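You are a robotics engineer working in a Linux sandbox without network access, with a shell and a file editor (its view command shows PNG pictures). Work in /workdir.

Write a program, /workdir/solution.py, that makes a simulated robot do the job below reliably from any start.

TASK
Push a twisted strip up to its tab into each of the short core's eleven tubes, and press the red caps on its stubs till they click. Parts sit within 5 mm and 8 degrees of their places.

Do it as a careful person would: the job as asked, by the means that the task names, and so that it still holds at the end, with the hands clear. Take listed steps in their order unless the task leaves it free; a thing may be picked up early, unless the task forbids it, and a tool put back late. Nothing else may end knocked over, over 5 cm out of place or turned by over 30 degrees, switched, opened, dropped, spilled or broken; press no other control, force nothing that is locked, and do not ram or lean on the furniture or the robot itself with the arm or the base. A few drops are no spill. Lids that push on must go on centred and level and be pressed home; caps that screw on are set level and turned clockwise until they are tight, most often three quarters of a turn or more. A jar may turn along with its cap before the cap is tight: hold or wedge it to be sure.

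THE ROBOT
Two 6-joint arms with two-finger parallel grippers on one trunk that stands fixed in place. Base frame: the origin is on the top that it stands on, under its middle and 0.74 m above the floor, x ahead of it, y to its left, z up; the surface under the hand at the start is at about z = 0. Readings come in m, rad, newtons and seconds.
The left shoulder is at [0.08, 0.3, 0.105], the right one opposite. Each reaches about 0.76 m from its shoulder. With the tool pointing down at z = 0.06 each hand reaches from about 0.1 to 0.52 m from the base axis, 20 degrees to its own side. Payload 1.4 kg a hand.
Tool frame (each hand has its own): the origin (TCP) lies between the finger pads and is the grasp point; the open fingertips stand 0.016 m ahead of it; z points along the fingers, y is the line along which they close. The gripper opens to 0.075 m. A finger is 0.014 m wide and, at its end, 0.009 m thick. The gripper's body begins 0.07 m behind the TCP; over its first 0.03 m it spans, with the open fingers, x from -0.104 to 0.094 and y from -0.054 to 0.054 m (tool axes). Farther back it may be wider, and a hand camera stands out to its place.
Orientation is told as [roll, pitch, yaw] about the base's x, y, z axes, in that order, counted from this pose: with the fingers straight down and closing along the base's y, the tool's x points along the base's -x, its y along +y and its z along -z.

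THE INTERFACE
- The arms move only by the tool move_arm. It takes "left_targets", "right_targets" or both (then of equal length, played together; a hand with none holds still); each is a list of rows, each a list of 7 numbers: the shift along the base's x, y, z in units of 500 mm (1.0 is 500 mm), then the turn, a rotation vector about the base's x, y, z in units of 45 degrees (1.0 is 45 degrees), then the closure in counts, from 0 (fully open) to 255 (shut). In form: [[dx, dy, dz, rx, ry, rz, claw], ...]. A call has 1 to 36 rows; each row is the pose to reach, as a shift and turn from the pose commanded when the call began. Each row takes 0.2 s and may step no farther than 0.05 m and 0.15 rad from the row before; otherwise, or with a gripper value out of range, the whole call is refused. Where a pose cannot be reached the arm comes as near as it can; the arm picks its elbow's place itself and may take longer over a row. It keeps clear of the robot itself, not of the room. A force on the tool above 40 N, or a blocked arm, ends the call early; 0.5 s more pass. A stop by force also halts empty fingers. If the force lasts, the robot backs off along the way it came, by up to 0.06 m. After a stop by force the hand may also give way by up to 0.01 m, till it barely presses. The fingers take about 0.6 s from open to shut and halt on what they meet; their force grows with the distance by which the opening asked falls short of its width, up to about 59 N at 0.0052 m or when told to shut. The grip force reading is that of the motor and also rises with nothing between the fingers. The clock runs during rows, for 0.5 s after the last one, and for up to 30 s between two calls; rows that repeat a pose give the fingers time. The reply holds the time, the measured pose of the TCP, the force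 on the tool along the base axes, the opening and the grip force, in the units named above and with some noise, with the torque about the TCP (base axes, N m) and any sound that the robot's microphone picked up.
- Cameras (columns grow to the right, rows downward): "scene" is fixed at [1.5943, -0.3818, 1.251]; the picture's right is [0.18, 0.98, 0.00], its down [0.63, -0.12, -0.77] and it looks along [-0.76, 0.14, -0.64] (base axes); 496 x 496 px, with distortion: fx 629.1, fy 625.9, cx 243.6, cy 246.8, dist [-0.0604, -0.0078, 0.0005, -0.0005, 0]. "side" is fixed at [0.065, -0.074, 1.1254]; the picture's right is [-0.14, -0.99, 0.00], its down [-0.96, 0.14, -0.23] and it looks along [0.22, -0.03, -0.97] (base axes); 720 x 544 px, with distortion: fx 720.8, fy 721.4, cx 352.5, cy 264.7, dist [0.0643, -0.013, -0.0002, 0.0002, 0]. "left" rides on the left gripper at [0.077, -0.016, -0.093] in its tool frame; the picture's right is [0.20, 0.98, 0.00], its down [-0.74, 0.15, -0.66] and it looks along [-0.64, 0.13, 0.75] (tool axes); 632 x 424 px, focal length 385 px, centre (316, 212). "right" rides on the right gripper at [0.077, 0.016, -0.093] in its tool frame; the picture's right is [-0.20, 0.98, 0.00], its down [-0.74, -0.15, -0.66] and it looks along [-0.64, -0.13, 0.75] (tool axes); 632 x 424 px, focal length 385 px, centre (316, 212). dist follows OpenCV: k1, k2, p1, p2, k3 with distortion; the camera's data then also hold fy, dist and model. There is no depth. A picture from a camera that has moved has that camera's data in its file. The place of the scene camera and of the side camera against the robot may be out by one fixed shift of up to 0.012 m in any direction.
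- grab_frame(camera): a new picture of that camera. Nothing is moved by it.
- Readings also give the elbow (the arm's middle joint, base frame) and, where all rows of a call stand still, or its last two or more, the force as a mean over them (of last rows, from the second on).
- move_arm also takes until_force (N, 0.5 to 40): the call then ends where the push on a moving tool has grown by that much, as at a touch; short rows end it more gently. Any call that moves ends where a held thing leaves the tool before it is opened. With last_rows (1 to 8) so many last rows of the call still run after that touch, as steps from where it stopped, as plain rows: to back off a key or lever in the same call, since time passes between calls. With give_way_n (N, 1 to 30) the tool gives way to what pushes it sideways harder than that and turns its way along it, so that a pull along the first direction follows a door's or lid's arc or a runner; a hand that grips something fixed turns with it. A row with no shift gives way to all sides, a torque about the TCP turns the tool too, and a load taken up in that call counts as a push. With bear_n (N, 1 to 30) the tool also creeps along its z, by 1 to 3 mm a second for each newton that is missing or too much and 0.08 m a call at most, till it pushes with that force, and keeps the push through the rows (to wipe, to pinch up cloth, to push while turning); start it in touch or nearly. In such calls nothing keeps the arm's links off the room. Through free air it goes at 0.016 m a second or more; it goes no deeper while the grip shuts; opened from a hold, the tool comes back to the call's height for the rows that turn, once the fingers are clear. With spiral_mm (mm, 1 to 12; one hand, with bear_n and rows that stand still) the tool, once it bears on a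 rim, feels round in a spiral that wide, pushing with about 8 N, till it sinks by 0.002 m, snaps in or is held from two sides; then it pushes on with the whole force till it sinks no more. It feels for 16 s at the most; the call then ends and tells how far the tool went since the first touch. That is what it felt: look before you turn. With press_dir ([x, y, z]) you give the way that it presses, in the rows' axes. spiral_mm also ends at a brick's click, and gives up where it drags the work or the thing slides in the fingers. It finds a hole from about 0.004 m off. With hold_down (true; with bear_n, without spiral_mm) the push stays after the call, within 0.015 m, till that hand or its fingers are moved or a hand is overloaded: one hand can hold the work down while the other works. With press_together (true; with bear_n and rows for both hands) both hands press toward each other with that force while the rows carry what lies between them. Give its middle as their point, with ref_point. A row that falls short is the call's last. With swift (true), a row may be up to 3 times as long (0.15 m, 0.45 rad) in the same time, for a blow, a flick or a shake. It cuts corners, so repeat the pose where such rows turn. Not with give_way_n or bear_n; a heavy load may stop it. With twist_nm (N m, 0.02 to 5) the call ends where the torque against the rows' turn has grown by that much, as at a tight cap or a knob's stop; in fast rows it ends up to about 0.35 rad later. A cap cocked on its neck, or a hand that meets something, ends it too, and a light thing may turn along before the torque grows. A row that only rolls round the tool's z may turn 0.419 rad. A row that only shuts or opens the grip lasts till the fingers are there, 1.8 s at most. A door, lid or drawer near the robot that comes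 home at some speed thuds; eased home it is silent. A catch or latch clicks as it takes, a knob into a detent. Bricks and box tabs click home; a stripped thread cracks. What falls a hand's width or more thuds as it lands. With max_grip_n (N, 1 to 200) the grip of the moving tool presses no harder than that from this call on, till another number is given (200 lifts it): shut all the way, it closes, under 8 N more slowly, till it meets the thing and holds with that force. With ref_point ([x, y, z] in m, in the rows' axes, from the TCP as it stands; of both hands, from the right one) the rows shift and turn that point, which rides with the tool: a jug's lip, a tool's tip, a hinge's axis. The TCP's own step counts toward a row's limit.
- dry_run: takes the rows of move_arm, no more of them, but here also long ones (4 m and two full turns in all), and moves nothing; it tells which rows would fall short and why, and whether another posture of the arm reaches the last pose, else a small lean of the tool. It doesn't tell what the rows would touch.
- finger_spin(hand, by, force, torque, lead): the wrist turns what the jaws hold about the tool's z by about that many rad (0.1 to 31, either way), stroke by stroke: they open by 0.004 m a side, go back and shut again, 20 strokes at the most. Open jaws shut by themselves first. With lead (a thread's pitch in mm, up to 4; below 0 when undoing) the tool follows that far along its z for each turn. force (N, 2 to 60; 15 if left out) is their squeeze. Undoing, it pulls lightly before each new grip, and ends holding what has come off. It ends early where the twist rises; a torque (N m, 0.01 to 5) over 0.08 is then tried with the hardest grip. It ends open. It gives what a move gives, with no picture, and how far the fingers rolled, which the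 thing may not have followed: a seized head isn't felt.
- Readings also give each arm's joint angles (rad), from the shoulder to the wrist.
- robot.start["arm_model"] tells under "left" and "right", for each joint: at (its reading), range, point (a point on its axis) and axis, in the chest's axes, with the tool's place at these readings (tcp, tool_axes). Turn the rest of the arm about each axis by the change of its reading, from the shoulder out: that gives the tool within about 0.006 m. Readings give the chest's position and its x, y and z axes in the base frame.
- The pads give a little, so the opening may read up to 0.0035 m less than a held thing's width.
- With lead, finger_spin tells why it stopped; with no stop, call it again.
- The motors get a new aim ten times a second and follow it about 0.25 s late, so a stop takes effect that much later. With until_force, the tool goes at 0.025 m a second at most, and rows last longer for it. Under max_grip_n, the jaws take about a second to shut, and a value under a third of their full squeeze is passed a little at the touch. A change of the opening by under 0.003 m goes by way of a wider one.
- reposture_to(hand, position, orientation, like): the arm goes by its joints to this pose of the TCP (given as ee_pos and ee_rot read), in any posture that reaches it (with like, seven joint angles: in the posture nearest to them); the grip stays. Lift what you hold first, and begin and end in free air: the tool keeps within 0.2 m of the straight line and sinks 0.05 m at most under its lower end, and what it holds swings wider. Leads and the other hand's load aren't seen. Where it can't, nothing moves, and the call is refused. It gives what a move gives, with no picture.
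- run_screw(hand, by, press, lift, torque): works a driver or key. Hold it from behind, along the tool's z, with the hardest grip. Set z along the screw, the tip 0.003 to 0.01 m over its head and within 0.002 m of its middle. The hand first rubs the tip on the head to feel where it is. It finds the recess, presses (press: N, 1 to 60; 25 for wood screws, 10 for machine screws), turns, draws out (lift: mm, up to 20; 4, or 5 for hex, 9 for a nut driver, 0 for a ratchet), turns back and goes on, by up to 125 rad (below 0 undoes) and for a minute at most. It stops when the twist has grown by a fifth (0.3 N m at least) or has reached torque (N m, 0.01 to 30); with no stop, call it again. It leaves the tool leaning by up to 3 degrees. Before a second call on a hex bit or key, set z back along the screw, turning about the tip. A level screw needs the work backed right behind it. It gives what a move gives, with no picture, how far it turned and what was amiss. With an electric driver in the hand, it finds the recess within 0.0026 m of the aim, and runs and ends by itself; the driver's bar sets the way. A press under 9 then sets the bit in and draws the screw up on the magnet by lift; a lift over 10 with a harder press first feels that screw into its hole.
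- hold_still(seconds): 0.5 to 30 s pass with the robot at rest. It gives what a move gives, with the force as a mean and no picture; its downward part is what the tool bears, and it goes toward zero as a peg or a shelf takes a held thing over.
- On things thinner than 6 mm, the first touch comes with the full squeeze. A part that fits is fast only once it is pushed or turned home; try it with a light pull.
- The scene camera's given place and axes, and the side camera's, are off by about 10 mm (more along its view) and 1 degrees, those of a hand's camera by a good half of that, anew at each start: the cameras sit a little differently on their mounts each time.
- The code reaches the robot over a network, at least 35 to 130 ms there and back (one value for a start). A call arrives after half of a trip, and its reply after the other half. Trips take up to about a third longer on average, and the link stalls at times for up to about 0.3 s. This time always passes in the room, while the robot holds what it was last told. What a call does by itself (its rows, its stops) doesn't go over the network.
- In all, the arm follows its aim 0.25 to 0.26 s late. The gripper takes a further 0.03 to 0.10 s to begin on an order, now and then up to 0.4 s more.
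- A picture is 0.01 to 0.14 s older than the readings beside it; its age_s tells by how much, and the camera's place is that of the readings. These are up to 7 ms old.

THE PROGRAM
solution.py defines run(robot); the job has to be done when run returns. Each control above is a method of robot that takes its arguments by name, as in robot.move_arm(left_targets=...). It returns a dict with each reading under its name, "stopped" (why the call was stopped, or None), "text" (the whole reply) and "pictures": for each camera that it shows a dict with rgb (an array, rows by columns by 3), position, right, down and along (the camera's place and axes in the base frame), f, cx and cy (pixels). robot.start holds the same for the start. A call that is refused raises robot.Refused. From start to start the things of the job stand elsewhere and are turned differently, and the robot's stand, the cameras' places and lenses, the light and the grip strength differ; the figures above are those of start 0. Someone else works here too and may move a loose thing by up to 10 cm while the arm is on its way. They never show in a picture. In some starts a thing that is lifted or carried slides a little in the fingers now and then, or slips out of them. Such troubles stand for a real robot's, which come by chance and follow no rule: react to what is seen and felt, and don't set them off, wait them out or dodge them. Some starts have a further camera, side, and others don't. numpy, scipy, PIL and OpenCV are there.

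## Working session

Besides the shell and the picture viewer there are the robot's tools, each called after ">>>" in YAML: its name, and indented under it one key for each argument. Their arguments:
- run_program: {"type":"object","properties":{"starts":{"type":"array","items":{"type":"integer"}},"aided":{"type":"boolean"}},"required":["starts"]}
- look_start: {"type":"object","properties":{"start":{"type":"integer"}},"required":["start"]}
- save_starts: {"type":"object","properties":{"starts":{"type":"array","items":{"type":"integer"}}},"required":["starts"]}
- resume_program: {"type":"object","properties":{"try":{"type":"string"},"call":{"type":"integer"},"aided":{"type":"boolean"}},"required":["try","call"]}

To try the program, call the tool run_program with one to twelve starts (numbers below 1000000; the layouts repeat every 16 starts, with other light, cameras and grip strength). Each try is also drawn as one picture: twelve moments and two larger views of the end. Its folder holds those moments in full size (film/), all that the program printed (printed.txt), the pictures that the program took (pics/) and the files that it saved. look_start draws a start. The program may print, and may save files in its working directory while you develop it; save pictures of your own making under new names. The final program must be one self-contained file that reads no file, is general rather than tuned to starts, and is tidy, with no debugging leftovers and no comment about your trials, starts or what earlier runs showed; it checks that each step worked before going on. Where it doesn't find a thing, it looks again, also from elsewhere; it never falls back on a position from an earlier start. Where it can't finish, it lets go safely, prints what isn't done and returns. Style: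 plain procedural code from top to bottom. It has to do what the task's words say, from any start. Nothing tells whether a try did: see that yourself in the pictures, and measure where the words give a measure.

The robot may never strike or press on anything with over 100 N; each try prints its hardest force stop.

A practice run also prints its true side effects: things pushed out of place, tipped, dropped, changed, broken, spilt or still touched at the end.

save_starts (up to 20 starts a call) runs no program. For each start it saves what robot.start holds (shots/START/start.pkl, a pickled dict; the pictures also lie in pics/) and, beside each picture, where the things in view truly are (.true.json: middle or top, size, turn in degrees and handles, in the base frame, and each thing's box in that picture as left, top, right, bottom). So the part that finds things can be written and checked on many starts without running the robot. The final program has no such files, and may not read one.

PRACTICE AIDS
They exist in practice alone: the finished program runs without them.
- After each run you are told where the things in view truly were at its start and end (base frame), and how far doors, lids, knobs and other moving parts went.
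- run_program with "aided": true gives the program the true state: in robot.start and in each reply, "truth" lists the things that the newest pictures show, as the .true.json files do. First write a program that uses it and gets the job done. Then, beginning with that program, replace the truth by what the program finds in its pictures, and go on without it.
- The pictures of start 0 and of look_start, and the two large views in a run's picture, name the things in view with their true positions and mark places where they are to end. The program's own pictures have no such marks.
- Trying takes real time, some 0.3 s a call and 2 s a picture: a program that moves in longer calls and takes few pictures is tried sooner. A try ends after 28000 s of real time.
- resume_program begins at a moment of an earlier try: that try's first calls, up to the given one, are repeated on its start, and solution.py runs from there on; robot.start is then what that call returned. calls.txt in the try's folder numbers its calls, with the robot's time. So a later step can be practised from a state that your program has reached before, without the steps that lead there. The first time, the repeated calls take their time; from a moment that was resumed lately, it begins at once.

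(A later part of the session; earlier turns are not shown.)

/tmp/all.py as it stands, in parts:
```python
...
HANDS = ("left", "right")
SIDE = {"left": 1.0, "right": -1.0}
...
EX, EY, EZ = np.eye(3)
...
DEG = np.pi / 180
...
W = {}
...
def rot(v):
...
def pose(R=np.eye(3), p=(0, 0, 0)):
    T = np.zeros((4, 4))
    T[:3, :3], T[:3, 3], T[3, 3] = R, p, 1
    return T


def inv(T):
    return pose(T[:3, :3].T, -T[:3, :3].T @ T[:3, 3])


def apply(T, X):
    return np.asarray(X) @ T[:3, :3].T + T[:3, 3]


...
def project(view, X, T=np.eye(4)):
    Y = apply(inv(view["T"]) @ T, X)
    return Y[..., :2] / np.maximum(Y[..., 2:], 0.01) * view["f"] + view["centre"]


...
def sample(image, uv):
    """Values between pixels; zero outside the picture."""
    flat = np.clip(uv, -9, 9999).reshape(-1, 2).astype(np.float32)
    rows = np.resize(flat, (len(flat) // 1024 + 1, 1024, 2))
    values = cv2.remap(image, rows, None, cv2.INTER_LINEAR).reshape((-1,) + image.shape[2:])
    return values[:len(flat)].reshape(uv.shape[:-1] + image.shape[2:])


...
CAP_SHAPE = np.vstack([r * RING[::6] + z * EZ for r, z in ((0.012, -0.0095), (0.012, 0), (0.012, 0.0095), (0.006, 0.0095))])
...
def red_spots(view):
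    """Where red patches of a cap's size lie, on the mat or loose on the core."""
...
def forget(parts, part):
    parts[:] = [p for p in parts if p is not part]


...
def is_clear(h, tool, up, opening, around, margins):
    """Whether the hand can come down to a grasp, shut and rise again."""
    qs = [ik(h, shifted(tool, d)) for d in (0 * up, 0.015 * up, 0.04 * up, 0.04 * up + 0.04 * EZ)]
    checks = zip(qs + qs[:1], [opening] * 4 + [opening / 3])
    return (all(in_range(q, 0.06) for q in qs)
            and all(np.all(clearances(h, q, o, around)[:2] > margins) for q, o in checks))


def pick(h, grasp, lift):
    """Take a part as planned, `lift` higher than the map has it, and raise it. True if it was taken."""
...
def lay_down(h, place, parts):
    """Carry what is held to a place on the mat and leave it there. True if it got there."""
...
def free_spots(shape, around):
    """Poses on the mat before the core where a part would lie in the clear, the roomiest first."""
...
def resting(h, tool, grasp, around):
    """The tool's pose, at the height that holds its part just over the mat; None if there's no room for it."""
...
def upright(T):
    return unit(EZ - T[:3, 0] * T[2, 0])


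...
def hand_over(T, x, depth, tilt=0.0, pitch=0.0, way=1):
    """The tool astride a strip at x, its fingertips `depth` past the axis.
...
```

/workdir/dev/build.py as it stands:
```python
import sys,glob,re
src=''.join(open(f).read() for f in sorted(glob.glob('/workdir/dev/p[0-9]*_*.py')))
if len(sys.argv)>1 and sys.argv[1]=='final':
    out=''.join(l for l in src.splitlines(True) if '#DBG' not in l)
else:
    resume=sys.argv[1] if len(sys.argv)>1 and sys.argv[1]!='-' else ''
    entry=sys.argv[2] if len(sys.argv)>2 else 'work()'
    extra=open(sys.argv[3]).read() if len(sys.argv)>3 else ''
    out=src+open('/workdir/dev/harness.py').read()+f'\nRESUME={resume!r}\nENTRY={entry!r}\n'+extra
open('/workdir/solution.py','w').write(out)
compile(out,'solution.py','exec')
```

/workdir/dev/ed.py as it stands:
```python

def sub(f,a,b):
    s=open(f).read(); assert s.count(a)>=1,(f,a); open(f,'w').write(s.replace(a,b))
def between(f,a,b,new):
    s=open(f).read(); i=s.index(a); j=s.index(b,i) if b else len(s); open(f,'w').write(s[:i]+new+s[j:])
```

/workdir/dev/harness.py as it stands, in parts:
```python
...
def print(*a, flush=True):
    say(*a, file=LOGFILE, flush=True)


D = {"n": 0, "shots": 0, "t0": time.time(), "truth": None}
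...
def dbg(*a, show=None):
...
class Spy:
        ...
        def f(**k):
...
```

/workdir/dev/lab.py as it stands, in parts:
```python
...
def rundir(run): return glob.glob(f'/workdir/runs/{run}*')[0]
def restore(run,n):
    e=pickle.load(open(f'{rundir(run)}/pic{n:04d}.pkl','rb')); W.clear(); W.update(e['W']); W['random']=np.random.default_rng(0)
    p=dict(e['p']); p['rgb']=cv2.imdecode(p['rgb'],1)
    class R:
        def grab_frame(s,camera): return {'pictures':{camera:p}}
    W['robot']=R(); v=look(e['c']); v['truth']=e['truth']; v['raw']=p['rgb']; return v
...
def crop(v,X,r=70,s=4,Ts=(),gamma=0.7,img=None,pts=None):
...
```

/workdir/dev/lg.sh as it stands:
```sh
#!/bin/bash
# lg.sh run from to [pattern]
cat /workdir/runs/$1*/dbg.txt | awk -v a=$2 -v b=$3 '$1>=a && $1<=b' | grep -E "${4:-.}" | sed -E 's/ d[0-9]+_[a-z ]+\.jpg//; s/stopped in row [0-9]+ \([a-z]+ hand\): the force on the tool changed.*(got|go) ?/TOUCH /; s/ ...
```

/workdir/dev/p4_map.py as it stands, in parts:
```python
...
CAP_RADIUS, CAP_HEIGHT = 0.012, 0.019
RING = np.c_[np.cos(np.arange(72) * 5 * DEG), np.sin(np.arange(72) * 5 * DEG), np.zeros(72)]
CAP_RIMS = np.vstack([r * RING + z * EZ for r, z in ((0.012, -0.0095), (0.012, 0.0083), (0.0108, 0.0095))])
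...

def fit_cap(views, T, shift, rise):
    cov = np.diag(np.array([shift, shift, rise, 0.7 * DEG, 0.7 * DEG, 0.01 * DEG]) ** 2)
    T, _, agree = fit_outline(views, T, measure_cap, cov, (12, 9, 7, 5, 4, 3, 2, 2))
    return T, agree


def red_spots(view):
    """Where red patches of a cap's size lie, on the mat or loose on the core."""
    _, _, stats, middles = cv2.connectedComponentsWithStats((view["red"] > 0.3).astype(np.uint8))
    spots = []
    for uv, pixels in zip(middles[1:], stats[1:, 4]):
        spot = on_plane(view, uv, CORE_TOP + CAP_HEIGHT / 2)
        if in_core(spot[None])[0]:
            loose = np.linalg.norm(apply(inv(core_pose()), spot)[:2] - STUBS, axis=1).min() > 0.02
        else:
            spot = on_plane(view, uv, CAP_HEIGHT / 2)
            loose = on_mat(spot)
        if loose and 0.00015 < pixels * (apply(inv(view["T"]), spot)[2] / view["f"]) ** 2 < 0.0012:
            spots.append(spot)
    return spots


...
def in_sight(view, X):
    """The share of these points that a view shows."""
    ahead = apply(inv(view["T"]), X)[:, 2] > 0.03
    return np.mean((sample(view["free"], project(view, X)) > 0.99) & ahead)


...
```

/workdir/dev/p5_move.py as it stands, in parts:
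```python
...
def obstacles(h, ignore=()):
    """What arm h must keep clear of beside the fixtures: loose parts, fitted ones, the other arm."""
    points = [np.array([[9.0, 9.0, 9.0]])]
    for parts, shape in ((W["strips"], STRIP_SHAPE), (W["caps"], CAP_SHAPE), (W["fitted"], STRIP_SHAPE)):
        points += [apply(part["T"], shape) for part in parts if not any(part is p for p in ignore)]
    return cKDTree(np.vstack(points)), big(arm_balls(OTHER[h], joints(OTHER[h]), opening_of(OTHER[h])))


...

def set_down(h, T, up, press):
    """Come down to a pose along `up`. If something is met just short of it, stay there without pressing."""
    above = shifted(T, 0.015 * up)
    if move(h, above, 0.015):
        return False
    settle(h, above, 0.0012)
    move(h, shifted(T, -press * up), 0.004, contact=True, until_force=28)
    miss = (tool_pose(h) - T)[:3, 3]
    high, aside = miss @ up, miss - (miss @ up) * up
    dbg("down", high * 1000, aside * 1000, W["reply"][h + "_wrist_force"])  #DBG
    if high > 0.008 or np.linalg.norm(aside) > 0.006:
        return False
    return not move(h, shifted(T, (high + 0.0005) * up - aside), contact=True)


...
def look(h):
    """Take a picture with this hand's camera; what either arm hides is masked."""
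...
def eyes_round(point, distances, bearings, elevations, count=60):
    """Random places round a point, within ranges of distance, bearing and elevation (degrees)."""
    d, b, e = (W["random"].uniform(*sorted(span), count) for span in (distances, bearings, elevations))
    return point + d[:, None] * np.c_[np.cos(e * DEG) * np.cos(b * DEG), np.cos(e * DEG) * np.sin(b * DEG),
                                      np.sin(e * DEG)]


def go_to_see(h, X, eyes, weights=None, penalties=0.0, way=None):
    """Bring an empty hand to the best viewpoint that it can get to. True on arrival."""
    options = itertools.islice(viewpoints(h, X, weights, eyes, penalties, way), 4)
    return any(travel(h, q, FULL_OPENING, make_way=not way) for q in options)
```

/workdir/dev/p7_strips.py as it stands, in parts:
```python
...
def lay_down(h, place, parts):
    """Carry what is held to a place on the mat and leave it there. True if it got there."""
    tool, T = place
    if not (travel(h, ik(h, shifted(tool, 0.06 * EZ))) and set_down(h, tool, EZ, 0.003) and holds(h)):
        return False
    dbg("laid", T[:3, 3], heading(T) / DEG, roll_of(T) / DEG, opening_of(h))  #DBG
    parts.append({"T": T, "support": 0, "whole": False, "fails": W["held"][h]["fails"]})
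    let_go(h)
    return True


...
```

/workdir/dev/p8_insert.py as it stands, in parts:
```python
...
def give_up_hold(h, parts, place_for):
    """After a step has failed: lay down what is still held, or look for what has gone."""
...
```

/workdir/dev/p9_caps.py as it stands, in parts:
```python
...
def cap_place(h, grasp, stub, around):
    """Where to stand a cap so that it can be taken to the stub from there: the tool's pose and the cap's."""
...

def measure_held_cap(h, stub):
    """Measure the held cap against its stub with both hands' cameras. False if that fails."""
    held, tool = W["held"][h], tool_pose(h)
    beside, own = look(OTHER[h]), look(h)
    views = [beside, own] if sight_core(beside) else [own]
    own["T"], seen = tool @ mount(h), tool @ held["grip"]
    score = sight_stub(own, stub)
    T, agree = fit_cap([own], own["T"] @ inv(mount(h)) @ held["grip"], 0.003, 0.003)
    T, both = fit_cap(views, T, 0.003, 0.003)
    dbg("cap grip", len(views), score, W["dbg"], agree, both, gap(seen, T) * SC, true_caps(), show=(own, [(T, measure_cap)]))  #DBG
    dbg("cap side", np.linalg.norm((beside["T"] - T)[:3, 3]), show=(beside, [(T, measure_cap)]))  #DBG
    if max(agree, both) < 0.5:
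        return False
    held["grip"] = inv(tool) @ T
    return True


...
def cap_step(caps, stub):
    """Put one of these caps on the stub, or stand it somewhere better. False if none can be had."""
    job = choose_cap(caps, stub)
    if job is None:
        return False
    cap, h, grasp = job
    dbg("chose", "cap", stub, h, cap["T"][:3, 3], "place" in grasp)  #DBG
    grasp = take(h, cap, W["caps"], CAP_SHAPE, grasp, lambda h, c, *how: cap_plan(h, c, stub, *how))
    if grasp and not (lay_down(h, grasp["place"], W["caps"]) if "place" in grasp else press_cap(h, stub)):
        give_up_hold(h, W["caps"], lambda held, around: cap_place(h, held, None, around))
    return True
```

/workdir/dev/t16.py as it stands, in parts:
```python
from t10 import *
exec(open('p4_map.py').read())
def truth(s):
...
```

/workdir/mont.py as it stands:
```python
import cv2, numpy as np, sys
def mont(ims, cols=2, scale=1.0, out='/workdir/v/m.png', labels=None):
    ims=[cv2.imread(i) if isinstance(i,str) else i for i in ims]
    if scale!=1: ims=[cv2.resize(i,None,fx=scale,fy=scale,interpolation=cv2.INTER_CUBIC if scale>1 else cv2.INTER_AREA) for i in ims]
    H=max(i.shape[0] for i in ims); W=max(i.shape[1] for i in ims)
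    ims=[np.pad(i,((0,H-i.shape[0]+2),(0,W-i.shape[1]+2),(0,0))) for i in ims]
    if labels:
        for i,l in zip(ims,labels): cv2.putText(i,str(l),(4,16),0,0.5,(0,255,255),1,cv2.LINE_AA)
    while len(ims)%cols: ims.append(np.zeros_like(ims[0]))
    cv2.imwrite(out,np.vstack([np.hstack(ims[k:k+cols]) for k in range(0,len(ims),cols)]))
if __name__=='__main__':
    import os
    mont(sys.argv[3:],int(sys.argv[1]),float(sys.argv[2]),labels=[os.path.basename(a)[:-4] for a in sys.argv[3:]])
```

```bash
cd /workdir/dev; python - <<'EOF'
from ed import *
sub('p9_caps.py','''def measure_held_cap(h, stub):''','''def turning_grasps(h, cap):
    """Grasps on a cap that has fallen over, each with a place where it is set down nearer upright.

    The hand leans one way to take it and the other way to let go; failing that, it only moves the cap.
    """
    T, around = cap["T"], obstacles(h, [cap])
    yaws = [np.arctan2(T[1, 2], T[0, 2])] if T[2, 2] > -0.5 else np.arange(0, 360, 30) * DEG
    for pitches, yaw, way in itertools.product(np.array([(-30, 40), (-22, 34), (5, 5)]) * DEG, yaws, (1, -1)):
        first, last = pitches[::way]
        tool = hand_over(pose(rot(EZ * yaw), T[:3, 3]), 0, 0.003, pitch=first, way=way)
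        if is_clear(h, tool, EZ, 0.042, around, (0.001, 0.001)):
            grasp = {"tool": tool, "up": EZ, "opening": 0.042, "shape": CAP_SHAPE, "grip": inv(tool) @ T,
                     "info": (round(first / DEG), round(last / DEG), round(yaw / DEG), way),  #DBG
                     "grips": (inv(tool) @ T,) * 2, "fails": cap["fails"], "gain": pitches[1] - pitches[0]}
            for S in itertools.islice(free_spots(CAP_SHAPE * 2.5, around), 150):
                down = resting(h, hand_over(S, 0, 0, pitch=last), grasp, around)
                if down is not None:
                    yield dict(grasp, place=(down, pose(p=(down @ grasp["grip"])[:3, 3])))
                    break


def turn_cap(cap):
    """Turn a cap that has fallen over toward upright."""
    jobs = [(h, grasp) for h in HANDS for grasp in itertools.islice(turning_grasps(h, cap), 1)]
    if not jobs:
        return
    h, grasp = max(jobs, key=lambda job: job[1]["gain"] + 0.1 * SIDE[job[0]] * cap["T"][1, 3])
    dbg("turn", h, grasp["info"], grasp["place"][1][:3, 3])  #DBG
    if pick(h, grasp, 0.0):
        forget(W["caps"], cap)
        if not lay_down(h, grasp["place"], W["caps"]):
            give_up_cap(h)


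def give_up_cap(h):
    give_up_hold(h, W["caps"], lambda held, around: cap_place(h, held, None, around))


def measure_held_cap(h, stub):''')
sub('p9_caps.py','''        give_up_hold(h, W["caps"], lambda held, around: cap_place(h, held, None, around))
    return True''','''        give_up_cap(h)
    return True''')
EOF
cat > x32.py <<'EOF'

def shots(h,p,tag):
    for el,bs in (((78,90),(0,360)),((35,45),(150,210)),((35,45),(60,120)),((35,45),(-120,-60))):
        if go_to_see(h, p+CAP_SHAPE*1.5, eyes_round(p,(0.14,0.19),bs,el)):
            v=look(h); dbg(tag, (v["T"][:3,3]-p), [(x["centre"], x["tilt"], x["yaw"]) for x in D["truth"] if x["name"][0]=="r"], show=(v,[]))

def exp():
    h="right"
    cap=max(W["caps"],key=lambda c:c["T"][1,3])
    shots(h,cap["T"][:3,3],"up")
    cap["T"]=cap["T"]@pose(rot(EX*np.pi))
    turn_cap(cap)
    cap=W["caps"][-1]
    shots(h,cap["T"][:3,3],"side")
EOF
python build.py /workdir/runs/022_start22/pic0105.pkl@105 'exp()' x32.py
```

```text
(no output)
```

>>> resume_program:
  try: "022_start22"
  call: 105
  aided: true

```text
start 22: the program ran to its end; ended at 295 s after 37 calls; force stops 0; side effects: none; picture: runs/029_start22/film.png
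truly, at the start (base frame, m): tabbed strip middle [0.37, 0.295, 0.013], turned -104.0 degrees; tabbed strip middle [0.359, 0.194, 0.03], turned 0.0 degrees; tabbed strip middle [0.303, 0.316, 0.009], turned 117.0 degrees; tabbed strip middle [0.359, 0.128, 0.03], turned 0.0 degrees; tabbed strip middle [0.231, 0.015, 0.009], turned -46.0 degrees; tabbed strip middle [0.323, 0.024, 0.015], turned 85.0 degrees; tabbed strip middle [0.289, -0.105, 0.009], turned 178.0 degrees; tabbed strip middle [0.359, -0.407, 0.03], turned 0.0 degrees; tabbed strip middle [0.293, -0.598, 0.009], turned -146.0 degrees; tabbed strip middle [0.359, -0.473, 0.03], turned 0.0 degrees; tabbed strip middle [0.275, -0.283, 0.01], turned -129.0 degrees; red dust cap middle [0.198, -0.155, 0.01], turned -161.0 degrees; red dust cap middle [0.228, -0.416, 0.01], turned -140.0 degrees; leaflet middle [0.627, -0.171, 0.133], turned -92.0 degrees
truly, at the end (base frame, m): tabbed strip middle [0.37, 0.295, 0.013], turned -104.0 degrees; tabbed strip middle [0.359, 0.194, 0.03], turned 0.0 degrees; tabbed strip middle [0.303, 0.316, 0.009], turned 117.0 degrees; tabbed strip middle [0.359, 0.128, 0.03], turned 0.0 degrees; tabbed strip middle [0.231, 0.015, 0.009], turned -46.0 degrees; tabbed strip middle [0.404, -0.015, 0.043], turned 0.0 degrees; tabbed strip middle [0.289, -0.105, 0.009], turned 178.0 degrees; tabbed strip middle [0.359, -0.407, 0.03], turned 0.0 degrees; tabbed strip middle [0.293, -0.598, 0.009], turned -146.0 degrees; tabbed strip middle [0.359, -0.473, 0.03], turned 0.0 degrees; tabbed strip middle [0.275, -0.283, 0.01], turned -129.0 degrees; red dust cap middle [0.156, -0.176, 0.012], turned -94.0 degrees; red dust cap middle [0.228, -0.416, 0.01], turned -140.0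 degrees; leaflet middle [0.627, -0.171, 0.133], turned -92.0 degrees
```

```bash
cd /workdir/dev; W=170 ./lg.sh 029_start22 0 900 | cut -c1-150
```

```text
107 up [-0.024,0.008,0.161] [([0.198, -0.155, 0.01], 0, -161.0), ([0.228, -0.416, 0.01], 0, -140.0)]
109 up [-0.112,0.008,0.099] [([0.198, -0.155, 0.01], 0, -161.0), ([0.228, -0.416, 0.01], 0, -140.0)]
111 up [-0.032,0.115,0.119] [([0.198, -0.155, 0.01], 0, -161.0), ([0.228, -0.416, 0.01], 0, -140.0)]
113 up [0.018,-0.115,0.113] [([0.198, -0.155, 0.01], 0, -161.0), ([0.228, -0.416, 0.01], 0, -140.0)]
113 turn right (40, -30, 180, -1) [0.138,-0.168,0.015] 
117 down 2.501 [0.779,-0.33,0.0] [-4.9, 0.2, 12.8] 
118 at grasp [-2.3,0.2,-2.8,0.2,-0.1,0.1] 
119 shut 0.022 53 True [-2.6,0.1,-2.9,-0.0,0.1,0.3] 
124 down 9.175 [-4.7,-0.3,0.0] [11.4, -1.9, 21.1] 
124 give up True [0.138,-0.168,0.033] 
128   >> TOUCH 
136 side [0.014,0.021,0.17] [([0.228, -0.416, 0.01], 0, -140.0)]
138 side [-0.137,-0.013,0.109] [([0.228, -0.416, 0.01], 0, -140.0)]
140 side [-0.021,0.127,0.128] [([0.228, -0.416, 0.01], 0, -140.0)]
142 side [0.018,-0.116,0.113] [([0.156, -0.176, 0.012], 90, -94.0), ([0.228, -0.416, 0.01], 0, -140.0)]
142 sim 294.4 real 58 cpu 13
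```

```bash
cd /workdir/dev; cat > t85.py <<'EOF'
from lab import *
ims=[]
for n in (107,109,111,113,136,138,140,142):
    v=restore('029_start22',n)
    sp=red_spots(v); c=min(sp,key=lambda s:np.linalg.norm(s[:2]-(0.17,-0.16)))
    ims.append(crop(v,c,r=45,s=4,gamma=1))
cv2.imwrite('/workdir/v/m.png',np.vstack([np.hstack(ims[:4]),np.hstack(ims[4:])]))
EOF
python t85.py
```

```text
(no output)
```

View /workdir/v/m.png

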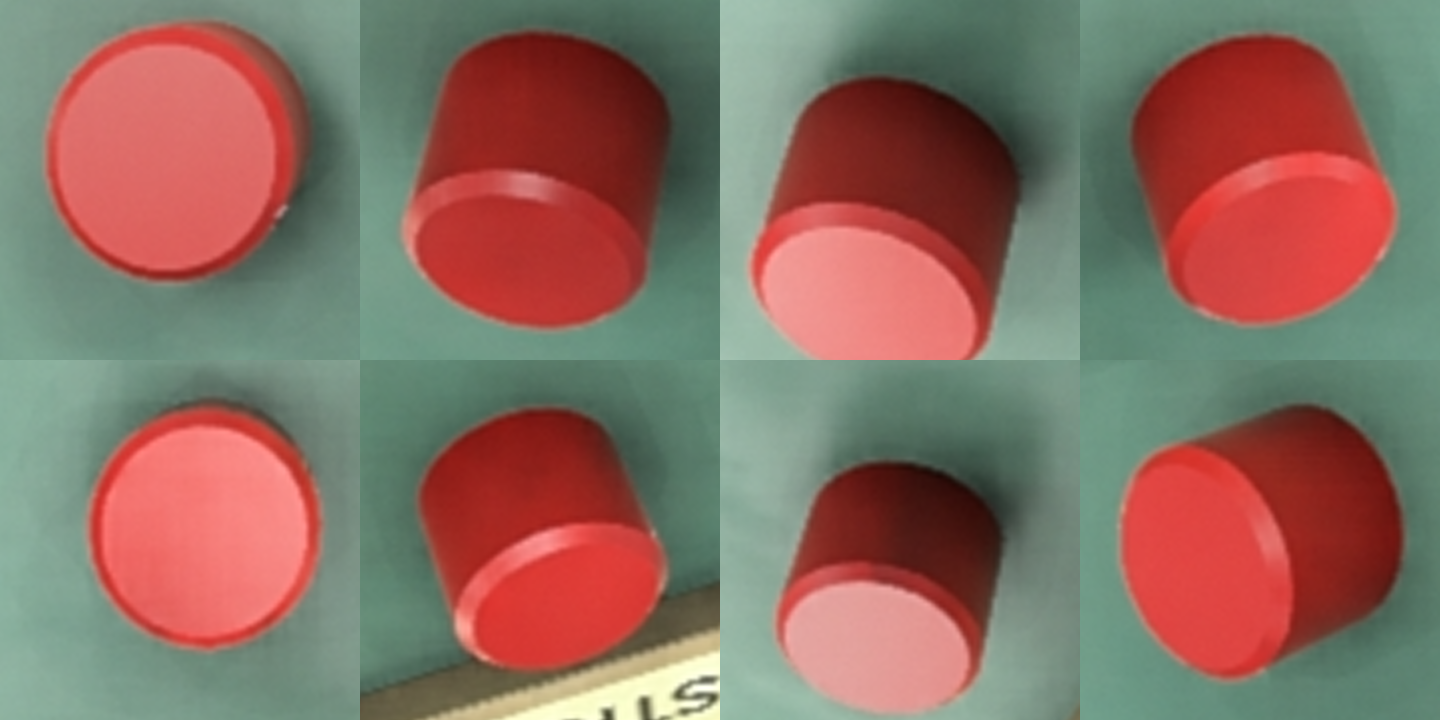

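```bash
cd /workdir/dev; python - <<'EOF'
from ed import *
sub('p5_move.py','''def set_down(h, T, up, press):
    """Come down to a pose along `up`. If something is met just short of it, stay there without pressing."""''','''def set_down(h, T, up, press, short=0.008):
    """Come down to a pose along `up`. If something is met a little short of it, stay there without pressing."""''')
sub('p5_move.py','if high > 0.008 or np.linalg.norm(aside) > 0.006:','if high > short or np.linalg.norm(aside) > 0.75 * short:')
sub('p7_strips.py','set_down(h, tool, EZ, 0.003) and','set_down(h, tool, EZ, 0.003, 0.013) and')
EOF
cat > x32.py <<'EOF'

def shots(h,p,tag):
    for el,bs in (((78,90),(0,360)),((35,45),(150,210)),((35,45),(-20,20)),((35,45),(60,120)),((35,45),(-120,-60))):
        if go_to_see(h, p+CAP_SHAPE*1.5, eyes_round(p,(0.14,0.19),bs,el)):
            v=look(h); dbg(tag, (v["T"][:3,3]-p), [(x["centre"], x["tilt"], x["yaw"]) for x in D["truth"] if x["name"][0]=="r"][:1], show=(v,[]))

def exp():
    h="right"
    p=np.array([0.142,-0.174,0.012])
    shots(h,p,"side")
    dbg("caps",[c["T"][:3,3] for c in W["caps"]])
EOF
python build.py /workdir/runs/029_start22/pic0142.pkl@142 'exp()' x32.py
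```

```text
(no output)
```

>>> resume_program:
  try: "029_start22"
  call: 142
  aided: true

```text
start 22: the program ran to its end; ended at 318 s after 10 calls; force stops 0; side effects: none; picture: runs/030_start22/film.png
truly, at the start (base frame, m): tabbed strip middle [0.37, 0.295, 0.013], turned -104.0 degrees; tabbed strip middle [0.359, 0.194, 0.03], turned 0.0 degrees; tabbed strip middle [0.303, 0.316, 0.009], turned 117.0 degrees; tabbed strip middle [0.359, 0.128, 0.03], turned 0.0 degrees; tabbed strip middle [0.231, 0.015, 0.009], turned -46.0 degrees; tabbed strip middle [0.323, 0.024, 0.015], turned 85.0 degrees; tabbed strip middle [0.289, -0.105, 0.009], turned 178.0 degrees; tabbed strip middle [0.359, -0.407, 0.03], turned 0.0 degrees; tabbed strip middle [0.293, -0.598, 0.009], turned -146.0 degrees; tabbed strip middle [0.359, -0.473, 0.03], turned 0.0 degrees; tabbed strip middle [0.275, -0.283, 0.01], turned -129.0 degrees; red dust cap middle [0.198, -0.155, 0.01], turned -161.0 degrees; red dust cap middle [0.228, -0.416, 0.01], turned -140.0 degrees; leaflet middle [0.627, -0.171, 0.133], turned -92.0 degrees
truly, at the end (base frame, m): tabbed strip middle [0.37, 0.295, 0.013], turned -104.0 degrees; tabbed strip middle [0.359, 0.194, 0.03], turned 0.0 degrees; tabbed strip middle [0.303, 0.316, 0.009], turned 117.0 degrees; tabbed strip middle [0.359, 0.128, 0.03], turned 0.0 degrees; tabbed strip middle [0.231, 0.015, 0.009], turned -46.0 degrees; tabbed strip middle [0.404, -0.015, 0.043], turned 0.0 degrees; tabbed strip middle [0.289, -0.105, 0.009], turned 178.0 degrees; tabbed strip middle [0.359, -0.407, 0.03], turned 0.0 degrees; tabbed strip middle [0.293, -0.598, 0.009], turned -146.0 degrees; tabbed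 strip middle [0.359, -0.473, 0.03], turned 0.0 degrees; tabbed strip middle [0.275, -0.283, 0.01], turned -129.0 degrees; red dust cap middle [0.159, -0.169, 0.012], turned -91.0 degrees; red dust cap middle [0.228, -0.416, 0.01], turned -140.0 degrees; leaflet middle [0.627, -0.171, 0.133], turned -92.0 degrees
```

```bash
cd /workdir/dev; W=170 ./lg.sh 030_start22 0 900 | cut -c1-150; cat > t85.py <<'EOF'
from lab import *
ims=[]
for n in shots('030_start22'):
    v=restore('030_start22',n)
    ims.append(crop(v,(0.142,-0.174,0.012),r=60,s=3,gamma=1))
cv2.imwrite('/workdir/v/m.png',np.hstack(ims))
EOF
python t85.py
```

```text
144 side [0.016,0.022,0.176] [([0.159, -0.169, 0.012], 90, -91.0)]
146 side [-0.104,0.038,0.099] [([0.159, -0.169, 0.012], 90, -91.0)]
148 side [0.115,0.041,0.115] [([0.159, -0.169, 0.012], 90, -91.0)]
150 side [0.038,0.13,0.113] [([0.159, -0.169, 0.012], 90, -91.0)]
152 side [0.031,-0.121,0.126] [([0.159, -0.169, 0.012], 90, -91.0)]
152 caps [array([ 0.136, -0.172,  0.009]), array([ 0.213, -0.415,  0.01 ])] 
152 sim 318.3 real 66 cpu 4
```

View /workdir/v/m.png

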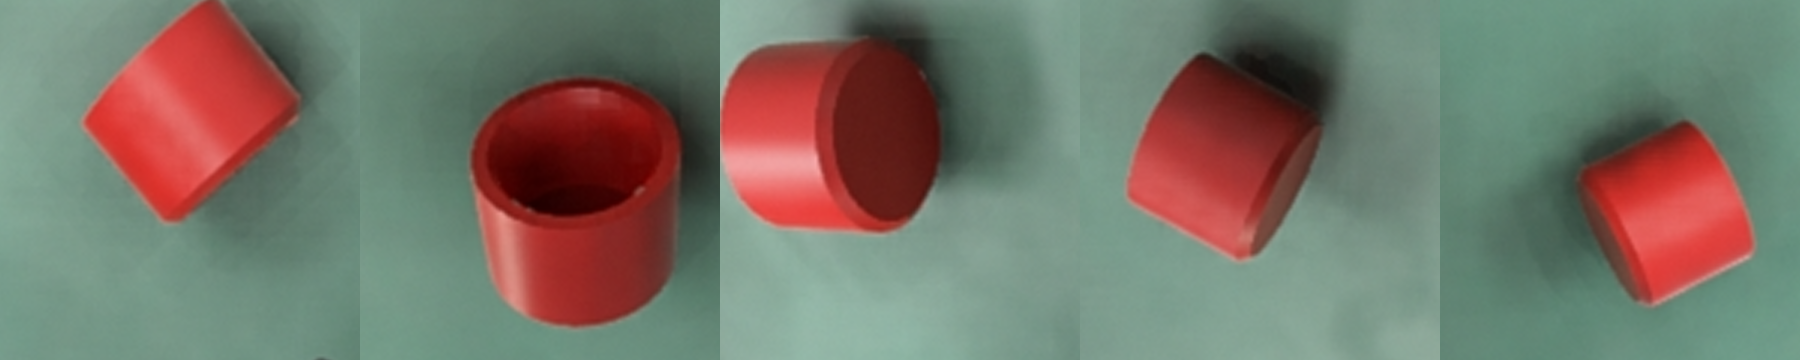

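```bash
cd /workdir/dev; python - <<'EOF'
from ed import *
sub('p4_map.py','''def fit_cap(views, T, shift, rise):
    cov = np.diag(np.array([shift, shift, rise, 0.7 * DEG, 0.7 * DEG, 0.01 * DEG]) ** 2)
''','''def fit_cap(views, T, shift, rise, turn=0.7):
    cov = np.diag(np.array([shift, shift, rise, turn * DEG, 0.7 * DEG, 0.01 * DEG]) ** 2)
''')
sub('p4_map.py','''def red_spots(view):''','''def unevenness(view, T):
    """How much the shade varies over a cap's top, beyond a slope. The closed end is even, the hollow one is not."""
    disc = np.vstack([r * RING[::3] for r in (0.002, 0.005, 0.008)])
    shade = np.log(sample(view["rgb"][..., 0], project(view, disc + EZ * CAP_HEIGHT / 2, T)) + 10)
    plane = np.c_[disc[:, :2], np.ones(len(disc))]
    return np.std(shade - plane @ np.linalg.lstsq(plane, shade, rcond=None)[0])


def red_spots(view):''')
EOF
cat > t86.py <<'EOF'
from lab import *
out=[]
for run in ('022_start22','022_start25','022_start18','022_start23','022_start24','022_start37','022_start45','019_start16','019_start19','019_start28','022_start27'):
    ns=[int(l.split()[0]) for l in open(rundir(run)+'/dbg.txt') if l.split()[1:2] in (['close'],['scan'])]
    u=[]
    for n in ns:
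        try: v=restore(run,n)
        except Exception: continue
        for sp in red_spots(v):
            T,a=fit_cap([v],pose(p=sp),0.005,0.005)
            if in_sight(v,apply(T,CAP_RIMS))==1 and np.linalg.norm(v['T'][:3,3]-sp)<0.27: u.append((a,unevenness(v,T)))
    u=np.array(u); print(run,len(u),'agree',np.percentile(u[:,0],(0,10,50)),'uneven',np.percentile(u[:,1],(50,90,100)))
for n in shots('030_start22'):
    v=restore('030_start22',n)
    sp=min(red_spots(v),key=lambda s:np.linalg.norm(s[:2]-(0.14,-0.17)))
    T,a=fit_cap([v],pose(p=sp),0.005,0.005)
    L=[fit_cap([v],pose(rot(EZ*y*DEG)@rot(EY*90*DEG),sp+0.0025*EZ),0.005,0.005,15) for y in range(0,360,30)]
    S,b=max(L,key=lambda f:f[1])
    print(n,round(a,2),round(unevenness(v,T),3),'lying',round(b,2),S[:3,2],S[:3,3],[round(unevenness(v,S@pose(rot(EX*k*np.pi))),3) for k in (0,1)])
EOF
python t86.py
```

```text
022_start22 5 agree [0.973 0.973 0.986] uneven [0.002 0.003 0.003]
022_start25 5 agree [1. 1. 1.] uneven [0.006 0.007 0.007]
022_start18 6 agree [0.919 0.932 0.973] uneven [0.005 0.007 0.008]
022_start23 14 agree [1. 1. 1.] uneven [0.004 0.006 0.008]
022_start24 6 agree [1. 1. 1.] uneven [0.005 0.005 0.005]
022_start37 6 agree [0.946 0.96  1.   ] uneven [0.007 0.01  0.013]
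022_start45 5 agree [1. 1. 1.] uneven [0.004 0.007 0.008]
019_start16 7 agree [0.959 0.984 1.   ] uneven [0.005 0.007 0.008]
019_start19 8 agree [0.932 0.951 0.993] uneven [0.008 0.011 0.012]
019_start28 9 agree [0.921 0.984 1.   ] uneven [0.004 0.007 0.008]
022_start27 4 agree [0.986 0.991 1.   ] uneven [0.007 0.008 0.008]
144 0.49 0.027 lying 1.0 [ 1.    -0.005 -0.002] [ 0.137 -0.167  0.013] [np.float64(0.031), np.float64(0.026)]
146 0.53 0.045 lying 1.0 [ 1.    -0.016  0.001] [ 0.143 -0.169  0.015] [np.float64(0.094), np.float64(0.071)]
148 0.49 0.04 lying 1.0 [-1.     0.006 -0.   ] [ 0.134 -0.167  0.015] [np.float64(0.058), np.float64(0.024)]
150 0.39 0.053 lying 1.0 [ 1.     0.008 -0.004] [ 0.137 -0.173  0.013] [np.float64(0.038), np.float64(0.034)]
152 0.37 0.016 lying 1.0 [ 1.    -0.025 -0.001] [ 0.137 -0.163  0.012] [np.float64(0.046), np.float64(0.039)]
```

```bash
cd /workdir/dev; wc -l p*.py harness.py build.py; cat build.py; cat harness.py
```

```text
   201 p1_base.py
   252 p2_see.py
   216 p3_strip.py
   174 p4_map.py
   300 p5_move.py
    93 p6_find.py
   294 p7_strips.py
   353 p8_insert.py
   233 p9_caps.py
   110 p9_main.py
   119 harness.py
    11 build.py
  2356 total
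import sys,glob,re
src=''.join(open(f).read() for f in sorted(glob.glob('/workdir/dev/p[0-9]*_*.py')))
if len(sys.argv)>1 and sys.argv[1]=='final':
    out=''.join(l for l in src.splitlines(True) if '#DBG' not in l)
else:
    resume=sys.argv[1] if len(sys.argv)>1 and sys.argv[1]!='-' else ''
    entry=sys.argv[2] if len(sys.argv)>2 else 'work()'
    extra=open(sys.argv[3]).read() if len(sys.argv)>3 else ''
    out=src+open('/workdir/dev/harness.py').read()+f'\nRESUME={resume!r}\nENTRY={entry!r}\n'+extra
open('/workdir/solution.py','w').write(out)
compile(out,'solution.py','exec')


# ================================================================ dev harness
import pickle, time, os, traceback
np.set_printoptions(precision=3, suppress=True, linewidth=200)
SC = np.r_[[1000] * 3, [57.3] * 3]
LOGFILE = open("dbg.txt", "w")
say = print


def print(*a, flush=True):
    say(*a, file=LOGFILE, flush=True)


D = {"n": 0, "shots": 0, "t0": time.time(), "truth": None}


def fmt(a):
    if isinstance(a, np.ndarray):
        return str(a.round(3 if abs(a).max() < 1 else 1).tolist()).replace(" ", "")
    if isinstance(a, (float, np.floating)):
        return f"{a:.4g}"
    return str(a)[:160]


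def dbg(*a, show=None):
    tag = ""
    D[str(a[0])] = D.get(str(a[0]), 0) + 1
    if show is not None and show[0] is not None:
        view, Ts = show
        im = cv2.resize(np.clip(view["rgb"][:, :, ::-1], 0, 255).astype(np.uint8), None, fx=2, fy=2, interpolation=cv2.INTER_CUBIC)
        for T in Ts:
            T, measure = T if isinstance(T, tuple) else (T, measure_strip)
            X, n, miss, w = measure(view, T, 1.5)
            for u, m, k in zip((project(view, X, T) + 0.5) * 2 - 0.5, miss, w):
                cv2.circle(im, tuple(np.round(u * 8).astype(int).tolist()), 9, (0, 0, 255) if k < 0.3 or abs(m) > 1 else (0, 255, 255), -1, cv2.LINE_AA, 3)
        tag = f"d{D['n']:04d}_{a[0]}.jpg"
        cv2.imwrite(tag, im, [cv2.IMWRITE_JPEG_QUALITY, 88])
    print(D["n"], *[fmt(x) for x in a], tag, flush=True)


def state():
    return {k: v for k, v in W.items() if k != "robot"}


LIMIT = {"give up": 4, "chose": 32}


def checkpoint(final=False):
    if not final and any(D.get(k, 0) > v for k, v in LIMIT.items()):
        raise SystemExit
    pickle.dump(state(), open(f"state{D['n']:04d}.pkl", "wb"))
    print(D["n"], "checkpoint; sim", W["reply"]["time_s"], "real", round(time.time() - D["t0"]), "cpu", round(time.process_time()), flush=True)


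def dbg_map():
    for s in W["strips"]:
        dbg("  strip", s["T"][:3, 3], heading(s["T"]) / DEG, roll_of(s["T"]) / DEG, round(s["support"]), s["whole"])
    for s in W["caps"]:
        dbg("  cap", s["T"][:3, 3], s["whole"])


def dbg_parts():
    return [s["T"] for s in W["strips"]] + [(c["T"], measure_cap) for c in W["caps"]]


def true_tab(tube):
    y = in_tube(tube, 0)[1, 3]
    t = [x for x in D["truth"] or [] if x["name"][0] == "t" and abs(x["centre"][2] - 0.044) < 0.005 and abs(x["centre"][1] - y) < 0.013]
    return [(x["centre"][0], x["centre"][2], x["tilt"]) for x in t]


def true_caps():
    return [(x["centre"], x["tilt"]) for x in D["truth"] or [] if x["name"][0] == "r"]


class Spy:
    def __init__(self, robot):
        self.r, self.start, self.Refused = robot, robot.start, robot.Refused

    def __getattr__(self, name):
        def f(**k):
            D["n"] += 1
            out = getattr(self.r, name)(**k)
            if name == "grab_frame":
                p = dict(out["pictures"][k["camera"]])
                D["truth"] = out.get("truth")
                p["rgb"] = cv2.imencode(".png", p["rgb"])[1]
                keep = {a: b for a, b in state().items() if a not in ("random",)}
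                keep["reply"] = {a: b for a, b in keep["reply"].items() if a != "pictures"}
                pickle.dump(dict(c=k["camera"], p=p, W=keep, truth=out.get("truth")), open(f"pic{D['n']:04d}.pkl", "wb"))
            else:
                extra = [l for l in out["text"].split("\n") if not l.startswith(("left", "right", "chest", "time_s", "truth", "stops so far")) or "reach" in l]
                if extra:
                    print(D["n"], "  >>", " | ".join(extra)[:260], flush=True)
            return out
        return f


main = run


def run(robot):
    try:
        if RESUME:
            saved = pickle.load(open(RESUME.split("@")[0], "rb"))
            W.update(saved.get("W", saved), robot=Spy(robot), reply=robot.start)
            W.setdefault("random", np.random.default_rng(1))
            W.setdefault("clicked", [False, False])
            D["n"] = int(RESUME.split("@")[1] if "@" in RESUME else RESUME[-8:-4])
            exec(ENTRY)
        else:
            main(Spy(robot))
    except SystemExit:
        print("exit")
    except Exception:
        print(traceback.format_exc()[-900:])
        say("CRASH")
    checkpoint(True)
```

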